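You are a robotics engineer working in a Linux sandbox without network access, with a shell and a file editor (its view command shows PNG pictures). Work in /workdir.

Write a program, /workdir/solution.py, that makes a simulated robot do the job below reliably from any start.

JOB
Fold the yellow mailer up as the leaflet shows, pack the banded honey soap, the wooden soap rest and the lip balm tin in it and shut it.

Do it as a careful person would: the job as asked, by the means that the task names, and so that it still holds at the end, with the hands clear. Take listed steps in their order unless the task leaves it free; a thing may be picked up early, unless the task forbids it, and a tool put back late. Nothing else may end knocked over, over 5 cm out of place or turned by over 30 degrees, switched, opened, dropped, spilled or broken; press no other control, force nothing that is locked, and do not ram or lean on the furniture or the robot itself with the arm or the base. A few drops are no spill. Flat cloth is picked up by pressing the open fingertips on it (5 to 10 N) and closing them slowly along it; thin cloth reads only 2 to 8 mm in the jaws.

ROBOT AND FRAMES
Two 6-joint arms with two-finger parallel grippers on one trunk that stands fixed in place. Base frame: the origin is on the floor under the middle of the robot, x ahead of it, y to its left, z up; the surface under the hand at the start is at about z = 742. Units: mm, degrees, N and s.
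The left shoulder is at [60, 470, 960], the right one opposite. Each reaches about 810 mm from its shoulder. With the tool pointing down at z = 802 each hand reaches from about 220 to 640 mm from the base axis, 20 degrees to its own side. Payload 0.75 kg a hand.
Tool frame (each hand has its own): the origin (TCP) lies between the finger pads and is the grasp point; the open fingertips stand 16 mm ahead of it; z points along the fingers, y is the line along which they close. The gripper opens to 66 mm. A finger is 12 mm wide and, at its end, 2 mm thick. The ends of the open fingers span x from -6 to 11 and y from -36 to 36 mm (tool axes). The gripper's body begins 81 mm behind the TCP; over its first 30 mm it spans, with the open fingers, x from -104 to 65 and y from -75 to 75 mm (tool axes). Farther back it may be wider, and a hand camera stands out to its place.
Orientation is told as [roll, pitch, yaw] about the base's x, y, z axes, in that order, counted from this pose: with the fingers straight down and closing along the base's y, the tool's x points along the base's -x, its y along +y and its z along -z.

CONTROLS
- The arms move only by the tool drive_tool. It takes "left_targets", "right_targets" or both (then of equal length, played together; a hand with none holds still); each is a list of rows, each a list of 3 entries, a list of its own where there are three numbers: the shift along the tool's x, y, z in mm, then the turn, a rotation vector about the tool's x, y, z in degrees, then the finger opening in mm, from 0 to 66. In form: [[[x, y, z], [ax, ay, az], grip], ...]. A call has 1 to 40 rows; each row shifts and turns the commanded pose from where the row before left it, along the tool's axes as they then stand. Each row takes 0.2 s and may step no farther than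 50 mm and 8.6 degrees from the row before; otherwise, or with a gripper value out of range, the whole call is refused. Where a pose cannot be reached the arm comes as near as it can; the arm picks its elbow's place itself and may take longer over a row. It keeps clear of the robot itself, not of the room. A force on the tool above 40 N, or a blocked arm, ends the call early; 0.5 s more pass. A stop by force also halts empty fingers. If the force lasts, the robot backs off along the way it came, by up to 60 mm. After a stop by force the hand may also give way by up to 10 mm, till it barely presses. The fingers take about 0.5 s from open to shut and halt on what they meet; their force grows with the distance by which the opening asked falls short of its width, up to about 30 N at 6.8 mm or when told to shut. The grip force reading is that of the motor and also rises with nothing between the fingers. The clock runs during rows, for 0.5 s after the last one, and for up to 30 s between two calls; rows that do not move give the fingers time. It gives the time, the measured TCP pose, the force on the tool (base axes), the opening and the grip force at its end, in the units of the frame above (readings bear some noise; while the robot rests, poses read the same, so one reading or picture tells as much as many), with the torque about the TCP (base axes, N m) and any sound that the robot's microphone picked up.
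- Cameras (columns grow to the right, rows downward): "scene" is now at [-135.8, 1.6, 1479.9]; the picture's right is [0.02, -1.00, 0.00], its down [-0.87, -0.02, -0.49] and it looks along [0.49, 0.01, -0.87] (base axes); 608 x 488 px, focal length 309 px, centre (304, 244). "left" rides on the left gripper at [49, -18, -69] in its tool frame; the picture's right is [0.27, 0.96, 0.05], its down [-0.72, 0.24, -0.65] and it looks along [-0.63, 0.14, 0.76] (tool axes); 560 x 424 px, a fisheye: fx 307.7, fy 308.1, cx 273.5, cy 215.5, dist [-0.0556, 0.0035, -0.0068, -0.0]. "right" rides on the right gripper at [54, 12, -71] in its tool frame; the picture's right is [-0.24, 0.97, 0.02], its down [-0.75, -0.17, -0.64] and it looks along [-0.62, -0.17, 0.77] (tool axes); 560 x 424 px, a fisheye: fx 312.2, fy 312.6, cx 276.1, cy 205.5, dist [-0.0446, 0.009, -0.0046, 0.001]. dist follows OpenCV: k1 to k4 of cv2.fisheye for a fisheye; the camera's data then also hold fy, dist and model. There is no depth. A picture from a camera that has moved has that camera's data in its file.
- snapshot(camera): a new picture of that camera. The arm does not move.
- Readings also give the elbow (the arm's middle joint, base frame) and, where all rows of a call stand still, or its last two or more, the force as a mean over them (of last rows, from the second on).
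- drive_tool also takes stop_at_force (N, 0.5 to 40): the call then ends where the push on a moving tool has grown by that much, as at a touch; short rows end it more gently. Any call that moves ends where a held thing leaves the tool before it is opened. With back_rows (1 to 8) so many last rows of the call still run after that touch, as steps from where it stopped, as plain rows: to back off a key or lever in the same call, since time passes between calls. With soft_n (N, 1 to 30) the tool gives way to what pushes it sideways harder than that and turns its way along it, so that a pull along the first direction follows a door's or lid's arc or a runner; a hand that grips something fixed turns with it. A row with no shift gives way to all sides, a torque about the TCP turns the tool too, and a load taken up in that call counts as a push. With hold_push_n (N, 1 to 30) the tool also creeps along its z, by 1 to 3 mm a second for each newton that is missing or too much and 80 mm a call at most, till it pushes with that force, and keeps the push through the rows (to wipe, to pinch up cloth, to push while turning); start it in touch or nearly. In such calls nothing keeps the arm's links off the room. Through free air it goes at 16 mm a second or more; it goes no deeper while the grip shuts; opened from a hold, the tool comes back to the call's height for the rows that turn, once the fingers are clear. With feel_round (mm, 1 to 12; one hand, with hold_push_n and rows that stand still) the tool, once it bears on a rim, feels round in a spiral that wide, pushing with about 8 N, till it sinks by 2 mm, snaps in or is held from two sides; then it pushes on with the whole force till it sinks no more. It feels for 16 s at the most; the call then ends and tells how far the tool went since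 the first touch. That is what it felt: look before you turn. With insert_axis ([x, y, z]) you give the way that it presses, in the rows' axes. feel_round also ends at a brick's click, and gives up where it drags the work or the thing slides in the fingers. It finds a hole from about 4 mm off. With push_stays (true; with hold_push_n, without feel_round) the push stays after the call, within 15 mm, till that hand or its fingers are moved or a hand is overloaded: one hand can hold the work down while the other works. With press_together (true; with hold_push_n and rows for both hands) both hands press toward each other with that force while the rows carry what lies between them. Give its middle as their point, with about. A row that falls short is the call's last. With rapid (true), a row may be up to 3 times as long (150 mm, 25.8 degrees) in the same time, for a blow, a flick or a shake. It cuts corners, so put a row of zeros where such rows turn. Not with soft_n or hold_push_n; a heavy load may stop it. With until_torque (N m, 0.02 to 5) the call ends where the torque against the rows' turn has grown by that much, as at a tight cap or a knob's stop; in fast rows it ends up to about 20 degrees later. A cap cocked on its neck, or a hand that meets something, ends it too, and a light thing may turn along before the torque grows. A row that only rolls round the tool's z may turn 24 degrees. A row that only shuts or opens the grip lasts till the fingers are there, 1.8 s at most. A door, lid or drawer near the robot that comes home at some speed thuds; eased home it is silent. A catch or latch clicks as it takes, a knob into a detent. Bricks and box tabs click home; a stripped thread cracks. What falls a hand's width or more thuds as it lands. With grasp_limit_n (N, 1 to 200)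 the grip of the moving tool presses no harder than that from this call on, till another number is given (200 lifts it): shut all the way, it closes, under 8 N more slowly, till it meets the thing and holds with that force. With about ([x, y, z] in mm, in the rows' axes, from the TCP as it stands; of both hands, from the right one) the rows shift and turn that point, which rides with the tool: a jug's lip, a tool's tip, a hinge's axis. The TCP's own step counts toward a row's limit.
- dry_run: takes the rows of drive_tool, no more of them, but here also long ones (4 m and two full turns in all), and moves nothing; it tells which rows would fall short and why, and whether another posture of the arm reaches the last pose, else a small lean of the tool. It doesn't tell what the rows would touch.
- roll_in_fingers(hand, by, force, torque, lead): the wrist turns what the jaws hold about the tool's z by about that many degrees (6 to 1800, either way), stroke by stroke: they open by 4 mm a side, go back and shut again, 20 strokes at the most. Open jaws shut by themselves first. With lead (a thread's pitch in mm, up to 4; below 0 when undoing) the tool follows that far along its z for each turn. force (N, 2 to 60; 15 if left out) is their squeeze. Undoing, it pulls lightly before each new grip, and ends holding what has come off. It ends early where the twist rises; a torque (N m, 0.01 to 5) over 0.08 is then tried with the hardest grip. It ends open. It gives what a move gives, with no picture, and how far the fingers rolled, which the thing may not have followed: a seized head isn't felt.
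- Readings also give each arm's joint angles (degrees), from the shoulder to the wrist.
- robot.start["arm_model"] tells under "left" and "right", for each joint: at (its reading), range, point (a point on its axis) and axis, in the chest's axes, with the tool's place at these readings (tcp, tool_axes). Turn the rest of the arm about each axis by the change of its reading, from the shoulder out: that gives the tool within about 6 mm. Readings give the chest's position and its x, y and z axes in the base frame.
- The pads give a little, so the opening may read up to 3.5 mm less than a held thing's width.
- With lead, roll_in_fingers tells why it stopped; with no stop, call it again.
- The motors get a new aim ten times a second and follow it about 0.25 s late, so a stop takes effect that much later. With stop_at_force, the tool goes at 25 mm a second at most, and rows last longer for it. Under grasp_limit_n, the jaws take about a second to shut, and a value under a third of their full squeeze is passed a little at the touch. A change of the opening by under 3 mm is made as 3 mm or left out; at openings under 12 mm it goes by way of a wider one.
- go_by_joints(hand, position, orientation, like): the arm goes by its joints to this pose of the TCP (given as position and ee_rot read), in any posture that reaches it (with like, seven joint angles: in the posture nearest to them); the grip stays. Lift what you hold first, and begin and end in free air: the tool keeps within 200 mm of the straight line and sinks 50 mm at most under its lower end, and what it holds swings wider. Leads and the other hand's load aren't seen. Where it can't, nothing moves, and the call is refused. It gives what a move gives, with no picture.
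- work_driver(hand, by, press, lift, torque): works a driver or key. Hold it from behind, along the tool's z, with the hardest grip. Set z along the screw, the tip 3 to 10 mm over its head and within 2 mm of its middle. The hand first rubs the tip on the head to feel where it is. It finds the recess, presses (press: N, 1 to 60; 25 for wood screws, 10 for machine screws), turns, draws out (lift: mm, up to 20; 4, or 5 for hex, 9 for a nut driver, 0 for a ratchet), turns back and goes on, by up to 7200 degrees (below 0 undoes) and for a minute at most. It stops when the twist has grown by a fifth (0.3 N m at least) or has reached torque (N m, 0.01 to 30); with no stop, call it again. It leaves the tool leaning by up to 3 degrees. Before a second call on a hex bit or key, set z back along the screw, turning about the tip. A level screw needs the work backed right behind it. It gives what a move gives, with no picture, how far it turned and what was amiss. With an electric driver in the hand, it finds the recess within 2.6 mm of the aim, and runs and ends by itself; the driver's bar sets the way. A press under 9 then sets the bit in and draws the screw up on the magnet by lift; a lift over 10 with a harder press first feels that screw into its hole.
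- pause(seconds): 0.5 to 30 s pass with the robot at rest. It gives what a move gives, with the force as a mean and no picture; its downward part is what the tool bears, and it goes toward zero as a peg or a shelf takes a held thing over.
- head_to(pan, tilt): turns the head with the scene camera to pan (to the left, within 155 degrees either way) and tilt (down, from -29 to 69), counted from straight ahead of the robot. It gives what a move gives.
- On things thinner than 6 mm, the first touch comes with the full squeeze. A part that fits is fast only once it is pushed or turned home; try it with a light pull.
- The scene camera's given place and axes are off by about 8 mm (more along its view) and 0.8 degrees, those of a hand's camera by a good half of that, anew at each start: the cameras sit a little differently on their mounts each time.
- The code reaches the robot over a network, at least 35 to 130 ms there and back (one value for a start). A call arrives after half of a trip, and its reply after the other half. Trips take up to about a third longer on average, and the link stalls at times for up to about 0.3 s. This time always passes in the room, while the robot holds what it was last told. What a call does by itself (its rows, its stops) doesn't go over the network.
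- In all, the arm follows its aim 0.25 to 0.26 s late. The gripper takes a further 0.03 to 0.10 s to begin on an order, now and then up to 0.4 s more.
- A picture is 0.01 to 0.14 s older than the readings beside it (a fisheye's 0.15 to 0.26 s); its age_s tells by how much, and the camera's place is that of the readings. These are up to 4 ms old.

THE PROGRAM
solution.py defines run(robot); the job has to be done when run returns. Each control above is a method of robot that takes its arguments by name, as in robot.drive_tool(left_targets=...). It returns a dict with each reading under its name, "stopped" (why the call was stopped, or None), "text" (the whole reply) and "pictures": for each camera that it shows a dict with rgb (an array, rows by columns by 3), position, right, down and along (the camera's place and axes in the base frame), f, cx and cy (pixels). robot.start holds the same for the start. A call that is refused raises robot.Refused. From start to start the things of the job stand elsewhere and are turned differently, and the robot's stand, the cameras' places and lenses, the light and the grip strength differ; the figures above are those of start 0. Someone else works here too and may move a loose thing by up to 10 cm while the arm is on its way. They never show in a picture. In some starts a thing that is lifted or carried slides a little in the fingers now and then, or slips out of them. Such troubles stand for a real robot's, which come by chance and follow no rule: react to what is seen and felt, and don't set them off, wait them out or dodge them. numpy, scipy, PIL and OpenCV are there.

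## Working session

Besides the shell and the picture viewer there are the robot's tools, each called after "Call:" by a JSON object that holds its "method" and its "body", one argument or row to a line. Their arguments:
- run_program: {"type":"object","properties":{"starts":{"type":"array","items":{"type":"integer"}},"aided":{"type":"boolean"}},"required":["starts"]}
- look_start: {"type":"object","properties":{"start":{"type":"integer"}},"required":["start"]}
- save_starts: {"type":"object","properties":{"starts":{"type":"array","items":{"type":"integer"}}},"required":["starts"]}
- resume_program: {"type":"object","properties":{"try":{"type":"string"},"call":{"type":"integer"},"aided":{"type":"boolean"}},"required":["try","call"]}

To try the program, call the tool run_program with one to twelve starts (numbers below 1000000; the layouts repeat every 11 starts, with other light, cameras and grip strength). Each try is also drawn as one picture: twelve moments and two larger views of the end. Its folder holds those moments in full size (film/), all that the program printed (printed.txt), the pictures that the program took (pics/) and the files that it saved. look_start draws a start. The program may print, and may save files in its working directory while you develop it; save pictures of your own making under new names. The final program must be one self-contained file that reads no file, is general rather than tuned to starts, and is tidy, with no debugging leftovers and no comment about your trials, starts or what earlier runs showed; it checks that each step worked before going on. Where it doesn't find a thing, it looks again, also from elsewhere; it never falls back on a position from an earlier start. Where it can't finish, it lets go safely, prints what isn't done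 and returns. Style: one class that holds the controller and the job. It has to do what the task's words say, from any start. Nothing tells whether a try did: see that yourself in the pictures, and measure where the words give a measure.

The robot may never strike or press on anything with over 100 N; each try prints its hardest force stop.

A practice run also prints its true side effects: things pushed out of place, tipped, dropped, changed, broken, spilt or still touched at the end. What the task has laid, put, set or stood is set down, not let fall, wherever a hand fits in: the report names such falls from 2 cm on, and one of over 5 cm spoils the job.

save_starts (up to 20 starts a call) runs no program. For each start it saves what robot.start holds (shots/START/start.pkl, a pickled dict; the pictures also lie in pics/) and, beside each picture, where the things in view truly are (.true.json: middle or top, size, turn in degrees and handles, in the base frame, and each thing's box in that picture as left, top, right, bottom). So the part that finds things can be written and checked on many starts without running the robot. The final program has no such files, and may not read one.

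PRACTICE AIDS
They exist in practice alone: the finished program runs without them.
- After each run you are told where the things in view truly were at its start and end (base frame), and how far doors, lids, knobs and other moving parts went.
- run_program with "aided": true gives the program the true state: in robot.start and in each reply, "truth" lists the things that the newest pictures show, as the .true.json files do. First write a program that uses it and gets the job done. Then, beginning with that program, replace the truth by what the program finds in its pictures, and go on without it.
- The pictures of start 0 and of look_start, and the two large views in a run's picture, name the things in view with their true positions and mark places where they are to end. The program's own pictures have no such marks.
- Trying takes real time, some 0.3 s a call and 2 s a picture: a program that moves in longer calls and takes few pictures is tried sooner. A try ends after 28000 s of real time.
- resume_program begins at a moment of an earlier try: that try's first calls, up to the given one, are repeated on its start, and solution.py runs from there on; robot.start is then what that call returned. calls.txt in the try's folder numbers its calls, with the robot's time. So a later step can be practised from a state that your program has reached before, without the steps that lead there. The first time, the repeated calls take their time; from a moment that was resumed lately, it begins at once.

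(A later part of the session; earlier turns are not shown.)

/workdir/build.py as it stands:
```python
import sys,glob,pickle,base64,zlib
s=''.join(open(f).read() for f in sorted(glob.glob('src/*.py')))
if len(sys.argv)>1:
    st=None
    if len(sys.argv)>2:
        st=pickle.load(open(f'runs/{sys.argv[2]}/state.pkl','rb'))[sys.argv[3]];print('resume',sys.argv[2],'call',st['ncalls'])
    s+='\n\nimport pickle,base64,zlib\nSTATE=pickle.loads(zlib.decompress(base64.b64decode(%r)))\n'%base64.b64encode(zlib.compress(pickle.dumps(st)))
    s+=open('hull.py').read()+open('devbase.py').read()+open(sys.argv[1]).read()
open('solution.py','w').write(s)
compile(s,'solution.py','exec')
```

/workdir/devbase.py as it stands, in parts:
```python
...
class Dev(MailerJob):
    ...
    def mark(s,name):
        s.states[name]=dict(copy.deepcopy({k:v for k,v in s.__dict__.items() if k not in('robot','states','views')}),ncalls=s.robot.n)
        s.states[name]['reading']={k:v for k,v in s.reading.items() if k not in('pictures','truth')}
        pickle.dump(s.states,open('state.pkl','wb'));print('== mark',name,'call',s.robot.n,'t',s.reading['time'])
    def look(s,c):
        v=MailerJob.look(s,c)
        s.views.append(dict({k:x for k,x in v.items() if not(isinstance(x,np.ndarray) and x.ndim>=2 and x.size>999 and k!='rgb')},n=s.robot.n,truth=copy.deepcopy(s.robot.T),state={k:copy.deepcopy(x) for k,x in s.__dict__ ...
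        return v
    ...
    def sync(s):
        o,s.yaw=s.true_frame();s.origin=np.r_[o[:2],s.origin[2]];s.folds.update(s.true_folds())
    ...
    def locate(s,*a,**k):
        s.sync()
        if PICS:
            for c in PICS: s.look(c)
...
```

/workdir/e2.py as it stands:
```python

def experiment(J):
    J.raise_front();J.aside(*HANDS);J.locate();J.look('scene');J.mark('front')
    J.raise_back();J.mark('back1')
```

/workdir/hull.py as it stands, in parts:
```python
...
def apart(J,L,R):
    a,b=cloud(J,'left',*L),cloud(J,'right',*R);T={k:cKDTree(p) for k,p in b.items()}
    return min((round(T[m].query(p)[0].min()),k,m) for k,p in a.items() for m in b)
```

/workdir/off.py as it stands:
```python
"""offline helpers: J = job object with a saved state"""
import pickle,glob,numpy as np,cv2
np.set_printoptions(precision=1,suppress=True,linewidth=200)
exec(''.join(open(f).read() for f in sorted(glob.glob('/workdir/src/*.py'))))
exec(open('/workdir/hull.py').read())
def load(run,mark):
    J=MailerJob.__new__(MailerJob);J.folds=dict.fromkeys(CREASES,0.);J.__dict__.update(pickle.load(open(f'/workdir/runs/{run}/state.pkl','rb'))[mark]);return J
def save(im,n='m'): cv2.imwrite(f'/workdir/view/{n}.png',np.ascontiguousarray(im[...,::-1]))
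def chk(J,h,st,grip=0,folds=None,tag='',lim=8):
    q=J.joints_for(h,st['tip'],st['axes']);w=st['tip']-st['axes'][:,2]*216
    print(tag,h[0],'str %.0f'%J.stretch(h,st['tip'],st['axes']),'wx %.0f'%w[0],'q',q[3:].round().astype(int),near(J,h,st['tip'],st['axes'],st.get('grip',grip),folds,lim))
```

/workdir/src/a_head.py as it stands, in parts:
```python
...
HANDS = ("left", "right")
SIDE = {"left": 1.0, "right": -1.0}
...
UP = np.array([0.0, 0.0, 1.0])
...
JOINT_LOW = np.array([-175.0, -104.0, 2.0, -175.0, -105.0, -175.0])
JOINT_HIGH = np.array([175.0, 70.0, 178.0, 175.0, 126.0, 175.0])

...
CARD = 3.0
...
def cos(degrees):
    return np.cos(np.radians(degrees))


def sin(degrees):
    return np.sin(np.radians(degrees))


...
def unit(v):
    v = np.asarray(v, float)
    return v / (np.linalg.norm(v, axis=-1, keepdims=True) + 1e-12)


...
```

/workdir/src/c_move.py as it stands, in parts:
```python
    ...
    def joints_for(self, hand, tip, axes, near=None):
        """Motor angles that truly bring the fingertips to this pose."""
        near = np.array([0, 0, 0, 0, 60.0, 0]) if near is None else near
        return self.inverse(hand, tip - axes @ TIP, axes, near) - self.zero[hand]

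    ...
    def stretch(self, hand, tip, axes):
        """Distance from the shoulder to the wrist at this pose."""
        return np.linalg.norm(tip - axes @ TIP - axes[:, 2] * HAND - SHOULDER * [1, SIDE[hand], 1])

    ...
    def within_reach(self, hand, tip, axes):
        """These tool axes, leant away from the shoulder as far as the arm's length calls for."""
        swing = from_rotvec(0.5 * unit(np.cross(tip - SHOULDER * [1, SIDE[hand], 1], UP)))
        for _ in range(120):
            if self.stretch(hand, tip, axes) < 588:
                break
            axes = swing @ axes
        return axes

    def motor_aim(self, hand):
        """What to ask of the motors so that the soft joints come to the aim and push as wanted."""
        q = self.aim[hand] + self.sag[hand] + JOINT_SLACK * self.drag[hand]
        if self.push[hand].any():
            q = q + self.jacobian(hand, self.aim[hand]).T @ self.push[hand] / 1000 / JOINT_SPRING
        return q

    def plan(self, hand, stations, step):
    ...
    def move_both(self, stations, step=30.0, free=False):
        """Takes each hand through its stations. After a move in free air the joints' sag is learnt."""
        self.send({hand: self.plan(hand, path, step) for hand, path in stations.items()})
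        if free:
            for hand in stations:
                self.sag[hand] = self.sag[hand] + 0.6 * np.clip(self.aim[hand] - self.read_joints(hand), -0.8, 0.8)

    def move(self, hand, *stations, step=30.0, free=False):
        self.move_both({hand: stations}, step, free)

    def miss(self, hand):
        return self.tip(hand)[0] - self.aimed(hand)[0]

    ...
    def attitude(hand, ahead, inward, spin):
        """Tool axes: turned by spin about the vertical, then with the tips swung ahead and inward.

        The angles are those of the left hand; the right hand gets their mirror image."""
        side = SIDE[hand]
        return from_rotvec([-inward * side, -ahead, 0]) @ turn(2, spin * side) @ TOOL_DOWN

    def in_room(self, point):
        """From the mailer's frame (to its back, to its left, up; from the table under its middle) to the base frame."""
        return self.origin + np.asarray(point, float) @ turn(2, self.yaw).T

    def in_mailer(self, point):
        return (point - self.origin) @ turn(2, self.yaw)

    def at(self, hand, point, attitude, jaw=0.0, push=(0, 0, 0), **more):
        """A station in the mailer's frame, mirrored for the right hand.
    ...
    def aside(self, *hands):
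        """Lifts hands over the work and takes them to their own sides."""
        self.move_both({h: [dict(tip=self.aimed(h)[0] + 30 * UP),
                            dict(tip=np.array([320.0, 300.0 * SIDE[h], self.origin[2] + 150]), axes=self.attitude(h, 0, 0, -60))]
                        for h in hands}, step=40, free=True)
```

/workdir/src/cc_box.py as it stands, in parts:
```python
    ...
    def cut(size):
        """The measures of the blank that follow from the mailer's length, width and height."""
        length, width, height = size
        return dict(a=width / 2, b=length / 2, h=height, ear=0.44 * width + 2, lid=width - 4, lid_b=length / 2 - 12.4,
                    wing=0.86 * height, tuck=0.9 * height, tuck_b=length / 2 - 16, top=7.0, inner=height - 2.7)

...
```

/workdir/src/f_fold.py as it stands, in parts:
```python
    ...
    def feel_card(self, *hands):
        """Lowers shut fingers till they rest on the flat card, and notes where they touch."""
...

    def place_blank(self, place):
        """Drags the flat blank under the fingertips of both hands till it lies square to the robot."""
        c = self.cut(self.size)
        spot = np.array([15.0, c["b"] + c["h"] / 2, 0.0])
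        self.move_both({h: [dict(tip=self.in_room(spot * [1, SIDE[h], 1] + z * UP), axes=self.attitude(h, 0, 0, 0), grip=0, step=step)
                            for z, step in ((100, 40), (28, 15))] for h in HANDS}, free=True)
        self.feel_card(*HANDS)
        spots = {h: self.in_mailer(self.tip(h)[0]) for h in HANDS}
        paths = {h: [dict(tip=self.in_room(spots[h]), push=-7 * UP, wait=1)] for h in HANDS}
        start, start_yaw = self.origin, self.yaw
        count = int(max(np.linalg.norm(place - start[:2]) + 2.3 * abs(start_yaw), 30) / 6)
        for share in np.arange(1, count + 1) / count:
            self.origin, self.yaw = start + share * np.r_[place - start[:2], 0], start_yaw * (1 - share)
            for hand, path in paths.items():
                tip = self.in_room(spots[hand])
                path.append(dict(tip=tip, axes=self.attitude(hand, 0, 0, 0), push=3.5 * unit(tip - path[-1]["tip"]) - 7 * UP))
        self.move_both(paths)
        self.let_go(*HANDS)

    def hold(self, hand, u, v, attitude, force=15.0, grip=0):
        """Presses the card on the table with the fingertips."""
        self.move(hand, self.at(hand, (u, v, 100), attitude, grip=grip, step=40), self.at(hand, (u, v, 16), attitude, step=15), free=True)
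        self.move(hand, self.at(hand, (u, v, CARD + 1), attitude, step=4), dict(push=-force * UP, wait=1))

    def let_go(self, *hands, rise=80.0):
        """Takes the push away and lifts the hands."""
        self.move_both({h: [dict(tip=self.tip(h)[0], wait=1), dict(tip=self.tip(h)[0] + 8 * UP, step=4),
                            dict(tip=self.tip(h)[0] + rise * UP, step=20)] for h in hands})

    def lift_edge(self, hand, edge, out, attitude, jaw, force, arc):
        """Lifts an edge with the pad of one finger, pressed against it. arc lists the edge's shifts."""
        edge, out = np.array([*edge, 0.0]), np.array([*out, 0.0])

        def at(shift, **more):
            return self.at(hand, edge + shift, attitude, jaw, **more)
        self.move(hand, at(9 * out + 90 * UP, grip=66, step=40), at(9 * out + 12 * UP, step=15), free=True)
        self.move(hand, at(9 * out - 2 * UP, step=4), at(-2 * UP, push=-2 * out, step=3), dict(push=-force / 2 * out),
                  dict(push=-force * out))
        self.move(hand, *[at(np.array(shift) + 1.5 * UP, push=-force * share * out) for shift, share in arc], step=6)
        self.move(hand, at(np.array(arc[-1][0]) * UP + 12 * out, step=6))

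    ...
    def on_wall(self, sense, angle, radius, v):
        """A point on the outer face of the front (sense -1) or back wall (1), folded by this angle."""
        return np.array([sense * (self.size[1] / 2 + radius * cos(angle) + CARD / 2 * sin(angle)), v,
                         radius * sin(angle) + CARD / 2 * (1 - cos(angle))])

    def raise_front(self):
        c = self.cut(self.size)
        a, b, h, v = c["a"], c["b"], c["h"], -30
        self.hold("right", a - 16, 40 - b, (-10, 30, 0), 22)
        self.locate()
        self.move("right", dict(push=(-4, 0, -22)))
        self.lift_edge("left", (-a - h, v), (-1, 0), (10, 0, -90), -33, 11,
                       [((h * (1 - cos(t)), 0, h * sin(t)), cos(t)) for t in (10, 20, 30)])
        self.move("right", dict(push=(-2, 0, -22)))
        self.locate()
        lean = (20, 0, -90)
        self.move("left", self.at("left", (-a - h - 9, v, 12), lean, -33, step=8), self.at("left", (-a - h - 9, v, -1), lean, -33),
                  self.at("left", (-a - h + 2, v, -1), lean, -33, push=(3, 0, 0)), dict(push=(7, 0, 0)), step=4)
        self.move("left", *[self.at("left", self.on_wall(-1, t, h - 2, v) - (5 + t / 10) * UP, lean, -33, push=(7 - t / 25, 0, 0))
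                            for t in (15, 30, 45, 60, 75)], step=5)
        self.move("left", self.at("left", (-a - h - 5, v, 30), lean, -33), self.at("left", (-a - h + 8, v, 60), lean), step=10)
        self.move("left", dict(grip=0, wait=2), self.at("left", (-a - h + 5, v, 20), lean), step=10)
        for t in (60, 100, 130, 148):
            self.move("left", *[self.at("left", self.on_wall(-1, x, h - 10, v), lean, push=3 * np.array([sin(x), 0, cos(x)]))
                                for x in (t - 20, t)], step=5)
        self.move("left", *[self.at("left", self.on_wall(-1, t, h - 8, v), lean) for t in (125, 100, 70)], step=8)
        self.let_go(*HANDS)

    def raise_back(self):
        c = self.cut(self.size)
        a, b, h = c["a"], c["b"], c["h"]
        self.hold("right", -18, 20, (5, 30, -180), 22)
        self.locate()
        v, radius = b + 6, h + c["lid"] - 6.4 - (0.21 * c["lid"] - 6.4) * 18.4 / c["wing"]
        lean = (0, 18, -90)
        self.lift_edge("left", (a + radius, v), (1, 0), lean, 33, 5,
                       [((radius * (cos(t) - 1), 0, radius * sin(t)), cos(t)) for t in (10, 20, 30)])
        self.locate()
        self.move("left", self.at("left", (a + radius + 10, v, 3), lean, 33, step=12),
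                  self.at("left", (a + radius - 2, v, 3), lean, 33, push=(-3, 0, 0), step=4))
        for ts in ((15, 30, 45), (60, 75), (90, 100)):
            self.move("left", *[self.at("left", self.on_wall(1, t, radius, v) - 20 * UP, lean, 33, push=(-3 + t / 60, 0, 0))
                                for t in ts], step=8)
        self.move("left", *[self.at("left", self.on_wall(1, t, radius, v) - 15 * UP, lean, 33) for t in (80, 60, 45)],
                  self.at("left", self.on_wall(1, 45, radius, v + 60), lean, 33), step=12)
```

Call:
{"method": "resume_program", "body": {
  "try": "022_start0",
  "call": 44,
  "aided": true
}}

```text
start 0: the program ran to its end; ended at 107 s after 2 calls; force stops 0; side effects: gift is still touched; picture: runs/023_start0/film.png
truly, at the start (base frame, mm): yellow mailer middle [333.0, -40.0, 744.0], turned -99.0 degrees; banded honey soap middle [450.0, 317.0, 753.0], turned 56.0 degrees; yellow mailer inside top [337.0, -41.0, 745.0], turned -99.0 degrees; wooden soap rest middle [491.0, -316.0, 751.0], turned 89.0 degrees; lip balm tin middle [370.0, -297.0, 752.0], turned -73.0 degrees; yellow mailer left outer wall middle [355.0, 95.0, 744.0], turned to -0.0 degrees (shut 90.0, open 0.0); yellow mailer left wall top middle [360.0, 128.0, 744.0], turned to 0.0 degrees (shut 90.0, open 0.0); yellow mailer left front ear middle [268.0, 99.0, 744.0], turned to -0.0 degrees (shut 90.0, open 0.0); yellow mailer left inner wall middle [365.0, 161.0, 744.0], turned to 0.0 degrees (shut 90.0, open 0.0); yellow mailer left back ear middle [438.0, 72.0, 744.0], turned to 0.0 degrees (shut 90.0, open 0.0); yellow mailer front wall middle [246.0, -26.0, 744.0], turned to 0.0 degrees (shut 90.0, open 0.0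); yellow mailer back wall middle [419.0, -55.0, 744.0], turned to -0.0 degrees (shut 90.0, open 0.0); yellow mailer right inner wall middle [300.0, -242.0, 744.0], turned to 0.0 degrees (shut 90.0, open 0.0); yellow mailer right wall top middle [305.0, -209.0, 744.0], turned to 0.0 degrees (shut 90.0, open 0.0); yellow mailer right outer wall middle [311.0, -175.0, 744.0], turned to 0.0 degrees (shut 90.0, open 0.0); yellow mailer left lid wing middle [523.0, 47.0, 744.0], turned to 0.0 degrees (shut 90.0, open 0.0)
truly, at the end (base frame, mm): yellow mailer middle [386.0, 4.0, 744.0], turned -92.0 degrees; banded honey soap middle [450.0, 317.0, 753.0], turned 56.0 degrees; yellow mailer inside top [390.0, 4.0, 745.0], turned -92.0 degrees; wooden soap rest middle [491.0, -316.0, 751.0], turned 89.0 degrees; lip balm tin middle [370.0, -297.0, 752.0], turned -73.0 degrees; yellow mailer back wall middle [473.0, 1.0, 744.0], turned to 0.0 degrees (shut 90.0, open 0.0); yellow mailer left back ear middle [477.0, 128.0, 744.0], turned to 0.0 degrees (shut 90.0, open 0.0); yellow mailer left outer wall middle [391.0, 141.0, 744.0], turned to -0.0 degrees (shut 90.0, open 0.0); yellow mailer left wall top middle [393.0, 175.0, 744.0], turned to 0.1 degrees (shut 90.0, open 0.0); yellow mailer lid middle [559.0, -3.0, 744.0], turned to -0.0 degrees (shut 90.0, open 0.0); yellow mailer left lid wing middle [564.0, 114.0, 744.0], turned to 0.0 degrees (shut 90.0, open 0.0); yellow mailer front wall middle [298.0, 8.0, 744.0], turned to 0.0 degrees (shut 90.0, open 0.0); yellow mailer left front ear middle [305.0, 135.0, 744.0], turned to 0.0 degrees (shut 90.0, open 0.0); yellow mailer left inner wall middle [394.0, 208.0, 744.0], turned to -0.0 degrees (shut 90.0, open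 0.0); yellow mailer right back ear middle [466.0, -127.0, 744.0], turned to 0.0 degrees (shut 90.0, open 0.0); yellow mailer right outer wall middle [380.0, -132.0, 744.0], turned to 0.0 degrees (shut 90.0, open 0.0)
truly, parts that move: yellow mailer left outer wall turns from 90 (shut) to 0 (open) degrees: -0 at the start, -0 to -0 on the way, -0 at the end; yellow mailer left wall top turns from 90 (shut) to 0 (open) degrees: 0 at the start, 0 to 0.1 on the way, 0.1 at the end; yellow mailer left front ear turns from 90 (shut) to 0 (open) degrees: -0 at the start, -0 to -0 on the way, 0 at the end; yellow mailer left inner wall turns from 90 (shut) to 0 (open) degrees: 0 at the start, 0 to 0 on the way, -0 at the end; yellow mailer left back ear turns from 90 (shut) to 0 (open) degrees: 0 at the start, 0 to 0 on the way, 0 at the end; yellow mailer front wall turns from 90 (shut) to 0 (open) degrees: 0 at the start, 0 to 0 on the way, 0 at the end; yellow mailer back wall turns from 90 (shut) to 0 (open) degrees: -0 at the start, -0 to -0 on the way, 0 at the end; yellow mailer right inner wall turns from 90 (shut) to 0 (open) degrees: 0 at the start, 0 to 0 on the way, 0 at the end
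```

```bash
cd /workdir && ./p
```

```text
## /workdir/runs/023_start0
 !! 46 drive_tool ['right hand out of reach, approached as far as the arm can: row 5 (row 5: joint 2 at its end (1 is at the shoulder); short by 10.0 mm and 1.0 degrees)']
46 HINDERED hold: L[-114 359 290] m[-1 2 1] F[2 -1 0] g0 <> R[43 67 4] m[0 0 0] F[3 1 27] g0 <fp0/base 0,fm0/base -1> 
 apart (335, 'd405', 'rail')
EXC Hindered('a hand was stopped on its way') [('move_both', 'try: MailerJob.move_both(s,st,step,free)'), ('move_both', 'self.send({hand: self.plan(hand, path, step) for h'), ('send', 'r=MailerJob.send(s,plans);s.last=list(plans)'), ('send', 'raise Hindered("a
. 
```

```bash
cd /workdir && python3 - <<'E'
import pickle
st=pickle.load(open('shots/0/start.pkl','rb'))
print([(j['range']) for j in st['arm_model']['left']['joints']] if 'joints' in st['arm_model']['left'] else st['arm_model']['left'].keys())
s=open('src/c_move.py').read()
s=s.replace("            if self.stretch(hand, tip, axes) < 588:","            if self.stretch(hand, tip, axes) < 588 and self.joints_for(hand, tip, axes)[1] < 66:")
s=s.replace("JOINT_SPRING\n        return q\n","JOINT_SPRING\n        return np.clip(q, JOINT_LOW, JOINT_HIGH)\n")
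open('src/c_move.py','w').write(s)
s=open('src/f_fold.py').read()
s=s.replace('"right", a - 16, 40 - b,','"right", a - 16, b - 40,').replace('"right", -18, 20,','"right", -18, -20,')
open('src/f_fold.py','w').write(s)
E
sed -i 's/175.0, 70.0, 178.0/175.0, 71.0, 178.0/' src/a_head.py
python3 build.py e2.py 022_start0 survey
```

```text
dict_keys(['at', 'range', 'point', 'axis', 'slides', 'tcp', 'tool_axes'])
resume 022_start0 call 44
```

Call:
{"method": "resume_program", "body": {
  "try": "022_start0",
  "call": 44,
  "aided": true
}}

```text
start 0: the program ran to its end; ended at 130 s after 12 calls; force stops 0; side effects: gift is still touched; picture: runs/024_start0/film.png
truly, at the start (base frame, mm): yellow mailer middle [333.0, -40.0, 744.0], turned -99.0 degrees; banded honey soap middle [450.0, 317.0, 753.0], turned 56.0 degrees; yellow mailer inside top [337.0, -41.0, 745.0], turned -99.0 degrees; wooden soap rest middle [491.0, -316.0, 751.0], turned 89.0 degrees; lip balm tin middle [370.0, -297.0, 752.0], turned -73.0 degrees; yellow mailer left outer wall middle [355.0, 95.0, 744.0], turned to -0.0 degrees (shut 90.0, open 0.0); yellow mailer left wall top middle [360.0, 128.0, 744.0], turned to 0.0 degrees (shut 90.0, open 0.0); yellow mailer left front ear middle [268.0, 99.0, 744.0], turned to -0.0 degrees (shut 90.0, open 0.0); yellow mailer left inner wall middle [365.0, 161.0, 744.0], turned to 0.0 degrees (shut 90.0, open 0.0); yellow mailer left back ear middle [438.0, 72.0, 744.0], turned to 0.0 degrees (shut 90.0, open 0.0); yellow mailer front wall middle [246.0, -26.0, 744.0], turned to 0.0 degrees (shut 90.0, open 0.0); yellow mailer back wall middle [419.0, -55.0, 744.0], turned to -0.0 degrees (shut 90.0, open 0.0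); yellow mailer right inner wall middle [300.0, -242.0, 744.0], turned to 0.0 degrees (shut 90.0, open 0.0); yellow mailer right wall top middle [305.0, -209.0, 744.0], turned to 0.0 degrees (shut 90.0, open 0.0); yellow mailer right outer wall middle [311.0, -175.0, 744.0], turned to 0.0 degrees (shut 90.0, open 0.0); yellow mailer left lid wing middle [523.0, 47.0, 744.0], turned to 0.0 degrees (shut 90.0, open 0.0)
truly, at the end (base frame, mm): yellow mailer middle [387.0, 5.0, 744.0], turned -93.0 degrees; banded honey soap middle [450.0, 317.0, 753.0], turned 56.0 degrees; yellow mailer inside top [392.0, 5.0, 745.0], turned -93.0 degrees; wooden soap rest middle [491.0, -316.0, 751.0], turned 89.0 degrees; lip balm tin middle [370.0, -297.0, 752.0], turned -73.0 degrees; yellow mailer front wall middle [300.0, 10.0, 744.0], turned to -0.0 degrees (shut 90.0, open 0.0); yellow mailer right back ear middle [466.0, -128.0, 744.0], turned to 0.1 degrees (shut 90.0, open 0.0); yellow mailer right outer wall middle [379.0, -132.0, 744.0], turned to 0.1 degrees (shut 90.0, open 0.0); yellow mailer back wall middle [475.0, 0.0, 744.0], turned to -0.0 degrees (shut 90.0, open 0.0); yellow mailer right wall top middle [377.0, -166.0, 744.0], turned to 0.0 degrees (shut 90.0, open 0.0); yellow mailer right front ear middle [294.0, -117.0, 744.0], turned to 0.4 degrees (shut 90.0, open 0.0); yellow mailer right lid wing middle [555.0, -122.0, 744.0], turned to 0.0 degrees (shut 90.0, open 0.0); yellow mailer right inner wall middle [375.0, -199.0, 744.0], turned to -0.0 degrees (shut 90.0, open 0.0); yellow mailer lid middle [561.0, -5.0, 744.0], turned to 0.0 degrees (shut 90.0, open 0.0); yellow mailer left front ear middle [309.0, 137.0, 744.0], turned to 0.4 degrees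 (shut 90.0, open 0.0); yellow mailer left back ear middle [481.0, 127.0, 744.0], turned to 0.0 degrees (shut 90.0, open 0.0)
truly, parts that move: yellow mailer left outer wall turns from 90 (shut) to 0 (open) degrees: -0 at the start, -0 to 0.5 on the way, 0.2 at the end; yellow mailer left wall top turns from 90 (shut) to 0 (open) degrees: 0 at the start, 0 to 0.1 on the way, 0.1 at the end; yellow mailer left front ear turns from 90 (shut) to 0 (open) degrees: -0 at the start, -0 to 0.4 on the way, 0.4 at the end; yellow mailer left inner wall turns from 90 (shut) to 0 (open) degrees: 0 at the start, 0 to 0 on the way, -0 at the end; yellow mailer left back ear turns from 90 (shut) to 0 (open) degrees: 0 at the start, 0 to 0 on the way, 0 at the end; yellow mailer front wall turns from 90 (shut) to 0 (open) degrees: 0 at the start, 0 to 13.2 on the way, -0 at the end; yellow mailer back wall turns from 90 (shut) to 0 (open) degrees: -0 at the start, -0 to 3.3 on the way, -0 at the end; yellow mailer right inner wall turns from 90 (shut) to 0 (open) degrees: 0 at the start, 0 to 0 on the way, -0 at the end
```

```bash
cd /workdir && ./p
```

```text
## /workdir/runs/024_start0
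46 hold: R[42 -64 4] m[1 1 0] F[0 -3 33] g0 <fp0/base 1,fm-0/base -0> 
47 ise_front: R[43 -64 4] m[1 1 0] F[3 -4 30] g0 <fp0/base 1,fm-0/base -0> 
49 lift_edge: L[-83 -30 5] m[3 0 1] F[-13 5 5] g66 <fm3/fw -1> 
50 lift_edge: L[-79 -28 29] m[-2 2 -9] F[-10 2 -4] g66 <> box[2 1 3] y-1 t3 bw=3 fw=13
51 lift_edge: L[-98 -31 34] m[0 -1 -2] F[2 -3 -1] g66 <> box[2 1 0] y-1 t0 bw=0 fw=0
52 ise_front: R[43 -64 5] m[2 1 1] F[-1 -3 28] g0 <fp0/base 1,fm0/base 0> box[2 1 0] y-1 t0 
53 ise_front: L[-85 -31 11] m[1 -1 1] F[-9 4 4] g66 <fm3/fw -1> 
54 ise_front: L[-28 -23 59] m[14 7 2] F[-2 3 0] g66 <> 
55 ise_front: L[-111 -31 58] m[-1 -1 -2] F[1 -3 0] g66 <> 
 !! 56 drive_tool ["left hand out of reach, approached as far as the arm can: row 7 (row 7: the arm would meet the robot's body; short by 8.0 mm and 0.0 degrees)"]
56 HINDERED raise_front: L[-112 -31 35] m[0 0 0] F[-1 -1 2] g0 <rail/PLAT 2> R[43 -65 5] m[1 1 1] F[0 -2 28] g0 <fp0/base 1,fm-0/base 0> 
 apart (88, 'rail', 'cam')
EXC Hindered('a hand was stopped on its way') [('move_both', 'try: MailerJob.move_both(s,st,step,free)'), ('move_both', 'self.send({hand: self.plan(hand, path, step) for h'), ('send', 'r=MailerJob.send(s,plans);s.last=list(plans)'), ('send', 'raise Hindered("a
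. 
```

```bash
cd /workdir && cat > t.py <<'E'
from off import *
J=load('022_start0','survey');J.yaw=0;J.origin[:2]=380,0
for size in ((212,114,61),(186,113,54),(210,99,58)):
  J.size=np.array(size,float);c=J.cut(J.size);a,b,h=c['a'],c['b'],c['h']
  for hu,hv,ha in ((a-32,b-15,(-10,35,0)),(a-32,b-15,(-15,30,0)),(a-32,b-15,(-10,30,45)),(a-32,b-15,(0,30,-90)),(a-32,b-15,(0,20,90)),(a-32,b-15,(-5,35,-45))):
    R=J.at('right',(hu,hv,4),ha)
    o=[]
    for lean in ((10,0,-90),(20,10,-90)):
      o.append(min(apart(J,(*[J.at('left',J.on_wall(-1,t,h-10,-24),lean,-15)[k] for k in('tip','axes')],30),(R['tip'],R['axes'],0)) for t in (90,120,150)))
    print(size,ha,o,end=' ');chk(J,'right',R,0,{'front wall':150},lim=3)
E
python3 t.py
```

```text
(212, 114, 61) (-10, 35, 0) [(22, 'd405', 'rail'), (41, 'fp', 'rail')]  r str 462 wx 440 q [52 46 -4] fp0/base 0,fm0/base -1
(212, 114, 61) (-15, 30, 0) [(18, 'rail', 'rail'), (35, 'fp', 'rail')]  r str 486 wx 458 q [43 54  7] fp-0/base 0,fm-0/base -1
(212, 114, 61) (-10, 30, 45) [(15, 'd405', 'cam'), (39, 'd405', 'cam')]  r str 469 wx 441 q [44 47 49] fp0/base -1,fm0/base -1
(212, 114, 61) (0, 30, -90) [(1, 'd405', 'd405'), (6, 'rail', 'd405')]  r str 441 wx 405 q [ 47  33 -89] fp-0/base -1,fm-0/base -1
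(212, 114, 61) (0, 20, 90) [(1, 'd405', 'motor'), (21, 'fp', 'cam')]  r str 459 wx 405 q [ 25  38 113] fp-0/base -0,fm-0/base -0
(212, 114, 61) (-5, 35, -45) [(2, 'd405', 'rail'), (21, 'd405', 'rail')]  r str 447 wx 423 q [ 55  40 -53] fp0/base -1,fm-0/base -1
(186, 113, 54) (-10, 35, 0) [(14, 'rail', 'rail'), (32, 'fp', 'rail')]  r str 469 wx 440 q [51 46 -2] fp0/base 0,fm0/base -1
(186, 113, 54) (-15, 30, 0) [(5, 'rail', 'rail'), (29, 'rail', 'rail')]  r str 493 wx 458 q [42 54  9] fp-0/base 0,fm-0/base -1
(186, 113, 54) (-10, 30, 45) [(13, 'd405', 'cam'), (31, 'fp', 'cam')]  r str 476 wx 440 q [43 47 52] fp0/base -1,fm0/base -1
(186, 113, 54) (0, 30, -90) [(0, 'rail', 'd405'), (1, 'rail', 'd405')]  r str 449 wx 404 q [ 45  33 -87] fp-0/base -1,fm-0/base -1
(186, 113, 54) (0, 20, 90) [(1, 'rail', 'cam'), (8, 'fp', 'cam')]  r str 468 wx 404 q [ 24  38 115] fp-0/base -0,fm-0/base -0
(186, 113, 54) (-5, 35, -45) [(2, 'd405', 'rail'), (19, 'd405', 'rail')]  r str 455 wx 422 q [ 54  40 -50] fp0/base -1,fm-0/base -1
(210, 99, 58) (-10, 35, 0) [(10, 'd405', 'rail'), (35, 'd405', 'rail')]  r str 457 wx 433 q [53 45 -5] fp0/base 0,fm0/base -1
(210, 99, 58) (-15, 30, 0) [(15, 'd405', 'cam'), (30, 'fp', 'rail')]  r str 480 wx 451 q [43 53  6] fp-0/base 0,fm-0/base -1
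(210, 99, 58) (-10, 30, 45) [(9, 'd405', 'cam'), (32, 'd405', 'cam')]  r str 464 wx 433 q [44 46 49] fp0/base -1,fm0/base -1,fm27/fw 2
(210, 99, 58) (0, 30, -90) [(0, 'motor', 'd405'), (5, 'rail', 'd405')]  r str 436 wx 398 q [ 47  32 -90] fp-0/base -1,fp30/fw 2,fp39/rfe 1,fm-0/base -1
(210, 99, 58) (0, 20, 90) [(1, 'd405', 'motor'), (13, 'd405', 'motor')]  r str 454 wx 398 q [ 25  37 113] fp-0/base -0,fm-0/base -0,fm30/fw 2,fm36/rfe 3
(210, 99, 58) (-5, 35, -45) [(1, 'd405', 'rail'), (13, 'd405', 'rail')]  r str 442 wx 415 q [ 56  39 -53] fp0/base -1,fp30/fw 3,fp30/rfe -0,fm-0/base -1
```

```bash
cd /workdir && python3 - <<'E'
s=open('src/f_fold.py').read()
i=s.index('    def raise_front');j=s.index('    def raise_back')
s=s[:i]+'''    def raise_front(self):
        c = self.cut(self.size)
        a, b, h = c["a"], c["b"], c["h"]
        self.hold("right", a - 32, b - 15, (-10, 35, 0), 20)
        self.locate()
        self.move("right", dict(push=(-4, 0, -20)))
        self.lift_edge("left", (-a - h, -55), (-1, 0), (10, 0, -90), -33, 11,
                       [((h * (1 - cos(t)), 0, h * sin(t)), cos(t)) for t in (10, 20, 32)])
        self.locate()
        lean = (15, 0, -90)
        self.move("left", self.at("left", (-a - h - 9, -50, 12), lean, -33, step=8), self.at("left", (-a - h - 9, -50, -1), lean, -33),
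                  self.at("left", (-a - h + 2, -50, -1), lean, -33, push=(3, 0, 0)), dict(push=(7, 0, 0)), step=4)

        def against(t, force):
            grip, v, radius, ahead, inward = (np.interp(t, (30, 90), ends) for ends in ((66, 24), (-50, -24), (h - 3, h - 10), (15, 20), (0, 10)))
            return self.at("left", self.on_wall(-1, t, radius, v) - max(6 * cos(t), 0) * UP, (ahead, inward, -90), -grip / 2, grip=grip,
                           push=force * np.array([sin(max(t, 70)), 0, cos(max(t, 70))]))
        self.move("left", *[against(t, 7 - t / 25) for t in (15, 30, 40, 50)], step=5)
        self.move("left", *[against(t, 4) for t in range(60, 111, 10)], step=5)
        self.move("left", *[against(t, 4) for t in (125, 140, 150)], step=5)
        self.move("left", *[against(t, 0) for t in (125, 100, 90)], self.at("left", self.on_wall(-1, 65, h, -24), (20, 10, -90), -12), step=8)
        self.let_go(*HANDS)

'''+s[j:]
s=s.replace("push=-force * share * out) for shift","push=force * (UP / 4 - share * out)) for shift")
open('src/f_fold.py','w').write(s)
E
python3 build.py e2.py 022_start0 survey
```

```text
resume 022_start0 call 44
```

Call:
{"method": "resume_program", "body": {
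  "try": "022_start0",
  "call": 44,
  "aided": true
}}

```text
start 0: the program ran to its end; ended at 153 s after 19 calls; force stops 1, the hardest at 42 N; side effects: gift left dust is still touched; picture: runs/025_start0/film.png
truly, at the start (base frame, mm): yellow mailer middle [333.0, -40.0, 744.0], turned -99.0 degrees; banded honey soap middle [450.0, 317.0, 753.0], turned 56.0 degrees; yellow mailer inside top [337.0, -41.0, 745.0], turned -99.0 degrees; wooden soap rest middle [491.0, -316.0, 751.0], turned 89.0 degrees; lip balm tin middle [370.0, -297.0, 752.0], turned -73.0 degrees; yellow mailer left outer wall middle [355.0, 95.0, 744.0], turned to -0.0 degrees (shut 90.0, open 0.0); yellow mailer left wall top middle [360.0, 128.0, 744.0], turned to 0.0 degrees (shut 90.0, open 0.0); yellow mailer left front ear middle [268.0, 99.0, 744.0], turned to -0.0 degrees (shut 90.0, open 0.0); yellow mailer left inner wall middle [365.0, 161.0, 744.0], turned to 0.0 degrees (shut 90.0, open 0.0); yellow mailer left back ear middle [438.0, 72.0, 744.0], turned to 0.0 degrees (shut 90.0, open 0.0); yellow mailer front wall middle [246.0, -26.0, 744.0], turned to 0.0 degrees (shut 90.0, open 0.0); yellow mailer back wall middle [419.0, -55.0, 744.0], turned to -0.0 degrees (shut 90.0, open 0.0); yellow mailer right inner wall middle [300.0, -242.0, 744.0], turned to 0.0 degrees (shut 90.0, open 0.0); yellow mailer right wall top middle [305.0, -209.0, 744.0], turned to 0.0 degrees (shut 90.0, open 0.0); yellow mailer right outer wall middle [311.0, -175.0, 744.0], turned to 0.0 degrees (shut 90.0, open 0.0); yellow mailer left lid wing middle [523.0, 47.0, 744.0], turned to 0.0 degrees (shut 90.0, open 0.0)
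truly, at the end (base frame, mm): yellow mailer middle [397.0, 6.0, 744.0], turned -98.0 degrees; banded honey soap middle [450.0, 317.0, 753.0], turned 56.0 degrees; yellow mailer inside top [401.0, 6.0, 745.0], turned -98.0 degrees; wooden soap rest middle [491.0, -316.0, 751.0], turned 89.0 degrees; lip balm tin middle [370.0, -297.0, 752.0], turned -73.0 degrees; yellow mailer left lid wing middle [587.0, 96.0, 744.0], turned to 0.0 degrees (shut 90.0, open 0.0); yellow mailer front wall middle [330.0, 16.0, 772.0], turned to 70.1 degrees (shut 90.0, open 0.0); yellow mailer left back ear middle [501.0, 120.0, 744.0], turned to 0.1 degrees (shut 90.0, open 0.0); yellow mailer back wall middle [484.0, -7.0, 744.0], turned to -0.0 degrees (shut 90.0, open 0.0); yellow mailer lid middle [569.0, -19.0, 744.0], turned to 0.0 degrees (shut 90.0, open 0.0); yellow mailer left front ear middle [349.0, 142.0, 771.0], turned to -0.7 degrees (shut 90.0, open 0.0); yellow mailer left outer wall middle [417.0, 141.0, 744.0], turned to 0.0 degrees (shut 90.0, open 0.0); yellow mailer tuck flap middle [650.0, -32.0, 744.0], turned to 0.0 degrees (shut 90.0, open 0.0); yellow mailer right front ear middle [311.0, -110.0, 771.0], turned to -0.7 degrees (shut 90.0, open 0.0); yellow mailer right outer wall middle [377.0, -129.0, 744.0], turned to 0.1 degrees (shut 90.0, open 0.0); yellow mailer left wall top middle [422.0, 175.0, 744.0], turned to 0.1 degrees (shut 90.0, open 0.0)
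truly, parts that move: yellow mailer left outer wall turns from 90 (shut) to 0 (open) degrees: -0 at the start, -0 to -0 on the way, 0 at the end; yellow mailer left wall top turns from 90 (shut) to 0 (open) degrees: 0 at the start, 0 to 0.1 on the way, 0.1 at the end; yellow mailer left front ear turns from 90 (shut) to 0 (open) degrees: -0 at the start, -6.8 to -0 on the way, -0.7 at the end; yellow mailer left inner wall turns from 90 (shut) to 0 (open) degrees: 0 at the start, 0 to 0 on the way, -0 at the end; yellow mailer left back ear turns from 90 (shut) to 0 (open) degrees: 0 at the start, 0 to 0.1 on the way, 0.1 at the end; yellow mailer front wall turns from 90 (shut) to 0 (open) degrees: 0 at the start, 0 to 139.1 on the way, 70.1 at the end; yellow mailer back wall turns from 90 (shut) to 0 (open) degrees: -0 at the start, -0 to -0 on the way, -0 at the end; yellow mailer right inner wall turns from 90 (shut) to 0 (open) degrees: 0 at the start, 0 to 0 on the way, -0 at the end
```

```bash
cd /workdir && ./p
```

```text
## /workdir/runs/025_start0
46 hold: R[24 -89 4] m[-1 1 0] F[-4 -4 27] g0 <fp0/base 1,fm0/base -0> 
47 ise_front: R[24 -91 4] m[-1 1 0] F[1 -5 30] g0 <fp0/base 1,fm0/base -0> 
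49 lift_edge: L[-84 -55 5] m[2 0 1] F[-14 5 2] g66 <fm3/fw -1> 
50 lift_edge: L[-45 -42 45] m[32 13 6] F[1 -1 -1] g66 <> box[1 0 0] y-1 t0 fw=8
51 lift_edge: L[-98 -55 35] m[0 0 -3] F[2 -4 -2] g66 <> box[1 0 0] y-1 t0 
52 ise_front: L[-81 -49 8] m[3 1 1] F[-7 4 1] g66 <fm12/fw -1> 
53 ise_front: L[-67 -42 44] m[2 0 -3] F[-1 -6 -5] g53 <fm9/fw -1> box[5 2 0] y-3 t0 fw=48
54 ise_front: L[-34 -29 57] m[-4 -5 2] F[-5 0 2] g24 <fm0/fw -1> box[8 3 0] y-5 t0 fw=97
55 ise_front: L[-5 -28 37] m[-3 -5 4] F[-6 4 11] g24 <fm0/fw -1> box[8 3 0] y-5 t0 fw=139 lfe=-7 rfe=-7
56 ise_front: L[-73 -25 60] m[0 -1 -1] F[1 -3 -1] g24 <> box[8 3 0] y-5 t0 fw=70 lfe=-1 rfe=-1
== mark front call 59 t 137.8
60 hold: R[-20 15 9] m[-2 -5 -7] F[-2 -3 0] g0 <> 
61 hold: R[-16 20 3] m[2 0 -1] F[-1 -4 26] g0 <fp-0/base -1,fm-0/base -0> 
62 lift_edge: L[193 110 14] m[0 -1 10] F[-12 7 18] g66 <fm-0/llw 1> 
 !! 63 drive_tool ['stopped in row 9 (right hand): the force on the tool passed its limit at 42 N (the readings are from after the stop); the commanded pose is now the measured one']
63 HINDERED lift_edge: L[199 105 16] m[0 0 0] F[3 0 3] g66 <fm0/llw 1> R[-15 23 6] m[3 3 2] F[0 0 1] g0 <fp-0/base 2,fm-0/base 3> box[2 -2 0] y0 t0 
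 apart (124, 'd405', 'cam')
EXC Hindered('a hand was stopped on its way') [('move_both', 'try: MailerJob.move_both(s,st,step,free)'), ('move_both', 'self.send({hand: self.plan(hand, path, step) for h'), ('send', 'r=MailerJob.send(s,plans);s.last=list(plans)'), ('send', 'raise Hindered("a
. 
```

```bash
cd /workdir && cat > t.py <<'E'
from off import *
J=load('025_start0','front');print(J.origin,J.yaw)
c=J.cut(J.size);a,b,h=c['a'],c['b'],c['h']
v, radius = b + 6, h + c["lid"] - 6.4 - (0.21 * c["lid"] - 6.4) * 18.4 / c["wing"]
st=J.at('left',(a+radius,v,-2),(0,18,-90),33);print(J.in_mailer(st['tip']),st['axes'].round(2).tolist(),J.joints_for('left',st['tip'],st['axes']))
L=pickle.load(open('runs/025_start0/log.pkl','rb'))
for l in L[-2:]: print(l[:4])
J.yaw=0
for X,Y in ((380,0),(360,0),(340,0),(380,100),(360,100)):
  J.origin[:2]=X,Y
  for inw in (10,20,30,40):
    ax=J.attitude('left',0,inw,-90);tip=J.in_room((a+radius+9-33,v,0));print(X,Y,inw,round(J.stretch('left',tip,ax)),J.joints_for('left',tip,ax)[1:3],end=' | ')
  print()
E
python3 t.py
```

```text
[397.8   8.3 742.8] -8.456529518871333
[183.8 111.1  -8.9] [[0.21, 0.97, 0.13], [0.89, -0.13, -0.43], [-0.4, 0.21, -0.89]] [-29.7  66.6  42.6 -21.9  53.7  82.8]
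('right', array([  54.4,   50.3,   84.9,   23.2,   24. , -136.7]), array([  54.1,   46.6,   83.2,   22.7,   24. , -136.2]), array([  54. ,   46.9,   82.9,   23. ,   23.8, -136.2]))
('left', array([-29.1,  66.4,  42.9, -22.6,  52.2,  84.1]), array([-29.3,  65.5,  42.8, -22.7,  52.3,  84.1]), array([-29.1,  64.8,  42.5, -23.2,  53.5,  83.4]))
380 0 10 606 [78. 14.] | 380 0 20 587 [66.  40.1] | 380 0 30 572 [62.6 50.2] | 380 0 40 560 [61.8 56.3] | 
360 0 10 589 [65.8 38.8] | 360 0 20 570 [60.5 51.3] | 360 0 30 554 [58.2 59.4] | 360 0 40 542 [57.9 64.6] | 
340 0 10 572 [60.3 49.9] | 340 0 20 553 [56.3 60. ] | 340 0 30 536 [54.5 67. ] | 340 0 40 524 [54.5 71.9] | 
380 100 10 559 [56.7 57.1] | 380 100 20 545 [54.7 63.2] | 380 100 30 535 [54.3 67.5] | 380 100 40 529 [55.3 70. ] | 
360 100 10 540 [52.7 65.3] | 360 100 20 527 [51.  70.9] | 360 100 30 516 [50.8 74.8] | 360 100 40 509 [52.  77.1] | 
```

```bash
cd /workdir && python3 - <<'E'
s=open('src/f_fold.py').read()
i=s.index('    def place_blank');j=s.index('    def hold')
s=s[:i]+'''    def place_blank(self, place, attitude=(0, 0, 0), out=0.5):
        """Drags the blank by its flat side walls till it lies at this place, square to the robot."""
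        c = self.cut(self.size)
        u, v = 15.0, c["b"] + out * c["h"]
        self.move_both({h: [dict(tip=self.in_room((u, v * SIDE[h], z)), axes=self.attitude(h, *attitude), grip=0, step=step)
                            for z, step in ((100, 40), (12 if self.touches else 28, 15))] for h in HANDS}, free=True)
        if self.touches:
            spots = {h: np.array([u, v * SIDE[h], CARD]) for h in HANDS}
        else:
            self.feel_card(*HANDS)
            spots = {h: self.in_mailer(self.tip(h)[0]) for h in HANDS}
        paths = {h: [dict(tip=self.in_room(spots[h]), push=-7 * UP, step=4, wait=2)] for h in HANDS}
        start, start_yaw = self.origin, self.yaw
        count = int(max(np.linalg.norm(place - start[:2]) + 2.3 * abs(start_yaw), 30) / 6)
        for share in np.arange(1, count + 1) / count:
            self.origin, self.yaw = start + share * np.r_[place - start[:2], 0], start_yaw * (1 - share)
            for hand, path in paths.items():
                tip = self.in_room(spots[hand])
                path.append(dict(tip=tip, axes=self.attitude(hand, *attitude), push=3.5 * unit(tip - path[-1]["tip"]) - 7 * UP))
        self.move_both(paths)
        self.let_go(*HANDS)

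'''+s[j:]
s=s.replace('''[((h * (1 - cos(t)), 0, h * sin(t)), cos(t)) for t in (10, 20, 32)])''','''[((h * (1 - cos(t)), 0, h * sin(t)), share) for t, share in ((10, 1), (20, 0.8), (30, 0.5))])''')
s=s.replace('"right", a - 32, b - 15,','"right", a - 32, b - 22,').replace("(-a - h, -55)","(-a - h, 35 - b)").replace(", -50, 12)",", 35 - b, 12)").replace(", -50, -1)",", 35 - b, -1)")
s=s.replace('''            grip, v, radius, ahead, inward = (np.interp(t, (30, 90), ends) for ends in ((66, 24), (-50, -24), (h - 3, h - 10), (15, 20), (0, 10)))
''','''            grip, radius, ahead, inward = (np.interp(t, (30, 80), ends) for ends in ((66, 24), (h - 3, h - 10), (15, 20), (0, 15)))
            v = np.interp(t, (60, 120), (35 - b, 68 - b))
''')
s=s.replace("*[against(t, 4) for t in (125, 140, 150)], step=5)","against(125, 4), against(140, 5), against(155, 11), dict(wait=2), step=5)")
s=s.replace("self.on_wall(-1, 65, h, -24), (20, 10, -90)","self.on_wall(-1, 65, h, 68 - b), (20, 15, -90)")
s=s.replace("lean = (0, 18, -90)","lean = (-7, 18, -90)").replace("(5, 30, -180), 22)","(5, 30, -180), 18)")
open('src/f_fold.py','w').write(s)
E
cat > e2.py <<'E'

def experiment(J):
    J.raise_front();J.aside(*HANDS);J.locate();J.look('scene')
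    J.place_blank(np.array([340.,J.origin[1]]));J.aside(*HANDS);J.locate();J.mark('front')
    J.raise_back();J.mark('back1')
E
python3 build.py e2.py 022_start0 survey
```

```text
resume 022_start0 call 44
```

Call:
{"method": "resume_program", "body": {
  "try": "022_start0",
  "call": 44,
  "aided": true
}}

```text
start 0: the program ran to its end; ended at 189 s after 30 calls; force stops 0; side effects: gift is still touched; picture: runs/026_start0/film.png
truly, at the start (base frame, mm): yellow mailer middle [333.0, -40.0, 744.0], turned -99.0 degrees; banded honey soap middle [450.0, 317.0, 753.0], turned 56.0 degrees; yellow mailer inside top [337.0, -41.0, 745.0], turned -99.0 degrees; wooden soap rest middle [491.0, -316.0, 751.0], turned 89.0 degrees; lip balm tin middle [370.0, -297.0, 752.0], turned -73.0 degrees; yellow mailer left outer wall middle [355.0, 95.0, 744.0], turned to -0.0 degrees (shut 90.0, open 0.0); yellow mailer left wall top middle [360.0, 128.0, 744.0], turned to 0.0 degrees (shut 90.0, open 0.0); yellow mailer left front ear middle [268.0, 99.0, 744.0], turned to -0.0 degrees (shut 90.0, open 0.0); yellow mailer left inner wall middle [365.0, 161.0, 744.0], turned to 0.0 degrees (shut 90.0, open 0.0); yellow mailer left back ear middle [438.0, 72.0, 744.0], turned to 0.0 degrees (shut 90.0, open 0.0); yellow mailer front wall middle [246.0, -26.0, 744.0], turned to 0.0 degrees (shut 90.0, open 0.0); yellow mailer back wall middle [419.0, -55.0, 744.0], turned to -0.0 degrees (shut 90.0, open 0.0); yellow mailer right inner wall middle [300.0, -242.0, 744.0], turned to 0.0 degrees (shut 90.0, open 0.0); yellow mailer right wall top middle [305.0, -209.0, 744.0], turned to 0.0 degrees (shut 90.0, open 0.0); yellow mailer right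 outer wall middle [311.0, -175.0, 744.0], turned to 0.0 degrees (shut 90.0, open 0.0); yellow mailer left lid wing middle [523.0, 47.0, 744.0], turned to 0.0 degrees (shut 90.0, open 0.0)
truly, at the end (base frame, mm): yellow mailer middle [344.0, 6.0, 744.0], turned -90.0 degrees; banded honey soap middle [450.0, 317.0, 753.0], turned 56.0 degrees; yellow mailer inside top [348.0, 5.0, 745.0], turned -90.0 degrees; wooden soap rest middle [491.0, -316.0, 751.0], turned 89.0 degrees; lip balm tin middle [370.0, -297.0, 752.0], turned -73.0 degrees; yellow mailer front wall middle [256.0, 6.0, 744.0], turned to 0.1 degrees (shut 90.0, open 0.0); yellow mailer back wall middle [432.0, 5.0, 744.0], turned to 0.0 degrees (shut 90.0, open 0.0); yellow mailer left outer wall middle [345.0, 142.0, 744.0], turned to 0.0 degrees (shut 90.0, open 0.0); yellow mailer left front ear middle [259.0, 134.0, 744.0], turned to 0.0 degrees (shut 90.0, open 0.0); yellow mailer left lid wing middle [519.0, 121.0, 744.0], turned to -0.0 degrees (shut 90.0, open 0.0); yellow mailer left back ear middle [431.0, 132.0, 744.0], turned to 0.0 degrees (shut 90.0, open 0.0); yellow mailer right outer wall middle [343.0, -131.0, 744.0], turned to 0.0 degrees (shut 90.0, open 0.0); yellow mailer right front ear middle [257.0, -121.0, 744.0], turned to 0.0 degrees (shut 90.0, open 0.0); yellow mailer left wall top middle [345.0, 176.0, 744.0], turned to 0.1 degrees (shut 90.0, open 0.0); yellow mailer right back ear middle [429.0, -123.0, 744.0], turned to 0.0 degrees (shut 90.0, open 0.0); yellow mailer right wall top middle [343.0, -165.0, 744.0], turned to 0.2 degrees (shut 90.0, open 0.0)
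truly, parts that move: yellow mailer left outer wall turns from 90 (shut) to 0 (open) degrees: -0 at the start, -0 to -0 on the way, 0 at the end; yellow mailer left wall top turns from 90 (shut) to 0 (open) degrees: 0 at the start, 0 to 0.1 on the way, 0.1 at the end; yellow mailer left front ear turns from 90 (shut) to 0 (open) degrees: -0 at the start, -0 to -0 on the way, 0 at the end; yellow mailer left inner wall turns from 90 (shut) to 0 (open) degrees: 0 at the start, 0 to 0 on the way, -0 at the end; yellow mailer left back ear turns from 90 (shut) to 0 (open) degrees: 0 at the start, 0 to 0 on the way, 0 at the end; yellow mailer front wall turns from 90 (shut) to 0 (open) degrees: 0 at the start, 0 to 0.1 on the way, 0.1 at the end; yellow mailer back wall turns from 90 (shut) to 0 (open) degrees: -0 at the start, -0 to -0 on the way, 0 at the end; yellow mailer right inner wall turns from 90 (shut) to 0 (open) degrees: 0 at the start, 0 to 0 on the way, -0 at the end
```

```bash
cd /workdir && ./p
```

```text
## /workdir/runs/026_start0
46 hold: R[24 -83 5] m[0 1 1] F[-3 -4 27] g0 <fp-0/base 1,fm-0/base 0> 
47 ise_front: R[25 -83 4] m[0 0 0] F[1 -7 30] g0 <fp-0/base 1,fm0/base -0> 
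49 lift_edge: L[-84 -72 5] m[2 -1 1] F[-14 5 7] g66 <fm3/fw -1> 
50 lift_edge: L[-50 -61 41] m[27 9 3] F[0 0 -2] g66 <> box[1 1 0] y-1 t0 
51 lift_edge: L[-97 -71 33] m[1 0 -3] F[2 -5 -1] g66 <> box[1 1 0] y-1 t0 
52 ise_front: L[-84 -70 8] m[1 0 0] F[-9 4 4] g66 <fm3/fw -1> 
53 ise_front: L[-49 -62 49] m[21 8 3] F[3 -5 -1] g49 <> 
54 ise_front: L[-16 -35 54] m[13 8 0] F[0 0 0] g24 <> 
55 ise_front: L[12 -19 11] m[12 18 -18] F[-2 3 0] g24 <fm0/base 2> 
56 ise_front: L[-74 -39 59] m[-1 -2 -1] F[1 -4 -2] g24 <> 
61 ace_blank: L[16 137 3] m[1 1 0] F[5 0 6] g0 <fp-0/low 0,fm-0/low 0> R[16 -139 3] m[1 -3 0] F[5 1 6] g0 <fp-0/row 0,fm-0/row 0> box[7 1 0] y-1 t0 
== mark front call 63 t 153.2
64 hold: R[-13 17 11] m[5 -3 -5] F[-1 -2 1] g0 <> 
65 hold: R[-14 20 3] m[4 0 -1] F[0 2 19] g0 <fp0/base -1,fm0/base -1> 
67 lift_edge: L[184 112 7] m[1 0 5] F[4 2 1] g66 <fp-0/llw 1> box[0 0 0] y1 t0 
68 lift_edge: L[150 104 79] m[-12 -8 -6] F[4 -3 -1] g66 <> box[0 0 0] y1 t0 
69 lift_edge: L[194 113 80] m[-1 1 -3] F[-4 3 0] g66 <> box[0 0 0] y1 t0 
70 aise_back: L[183 114 7] m[2 2 0] F[10 -3 1] g66 <fp-0/llw 0> 
71 aise_back: L[130 110 91] m[-8 -3 -6] F[4 -2 -1] g66 <> 
72 aise_back: L[60 110 135] m[-7 -2 -3] F[2 -3 0] g66 <> 
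73 aise_back: L[-5 113 141] m[-3 1 -1] F[2 -3 0] g66 <> 
74 aise_back: L[136 173 113] m[-2 1 -4] F[4 -2 -1] g66 <> 
== mark back1 call 74 t 189.3
. 
```

```bash
cd /workdir && cat > e3.py <<'E'

def experiment(J):
    Dev.verbose=0
    c=J.cut(J.size);a,b,h=c['a'],c['b'],c['h']
    J.hold('right',15,30,(-5,30,0),20);J.move('right',dict(push=(-3,0,-20)));J.sync()
    first=True
    for lean in (2,10,18):
      for press in (1,7):
        o=[]
        for force in (4,6,8,11):
          for step in (2,6):
            J.sync()
            def at(du,z,**k): return J.at('left',(-a-h+du,-30,z),(lean,0,-90),-33,**k)
            J.move('left',*([at(-9,90,grip=66,step=40)] if first else []),at(-9,12,step=10),at(-9,-press,step=4),at(0,-press,push=(2,0,0),step=3),dict(push=(force/2+1,0,0)),dict(push=(force,0,0)));first=False
            p0=J.in_mailer(J.tip('left')[0]-33*J.tip('left')[1][:,1])
            J.move('left',at(0,0,push=(force,0,0),step=step),at(1,11,push=(force,0,2),step=step))
            J.look('scene') if 'front wall' not in J.robot.fresh else 0;J.robot.fresh=set()
            o.append(f"F{force}s{step}:u{p0[0]+a+h:.1f} z{p0[2]:.1f}>{J.robot.T['front wall']['now']:.0f} m{J.miss('left')[0]:.0f}")
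            J.move('left',at(-9,13,step=6))
        print('lean',lean,'press',press,' | '.join(o))
E
python3 build.py e3.py 022_start0 survey
```

```text
resume 022_start0 call 44
```

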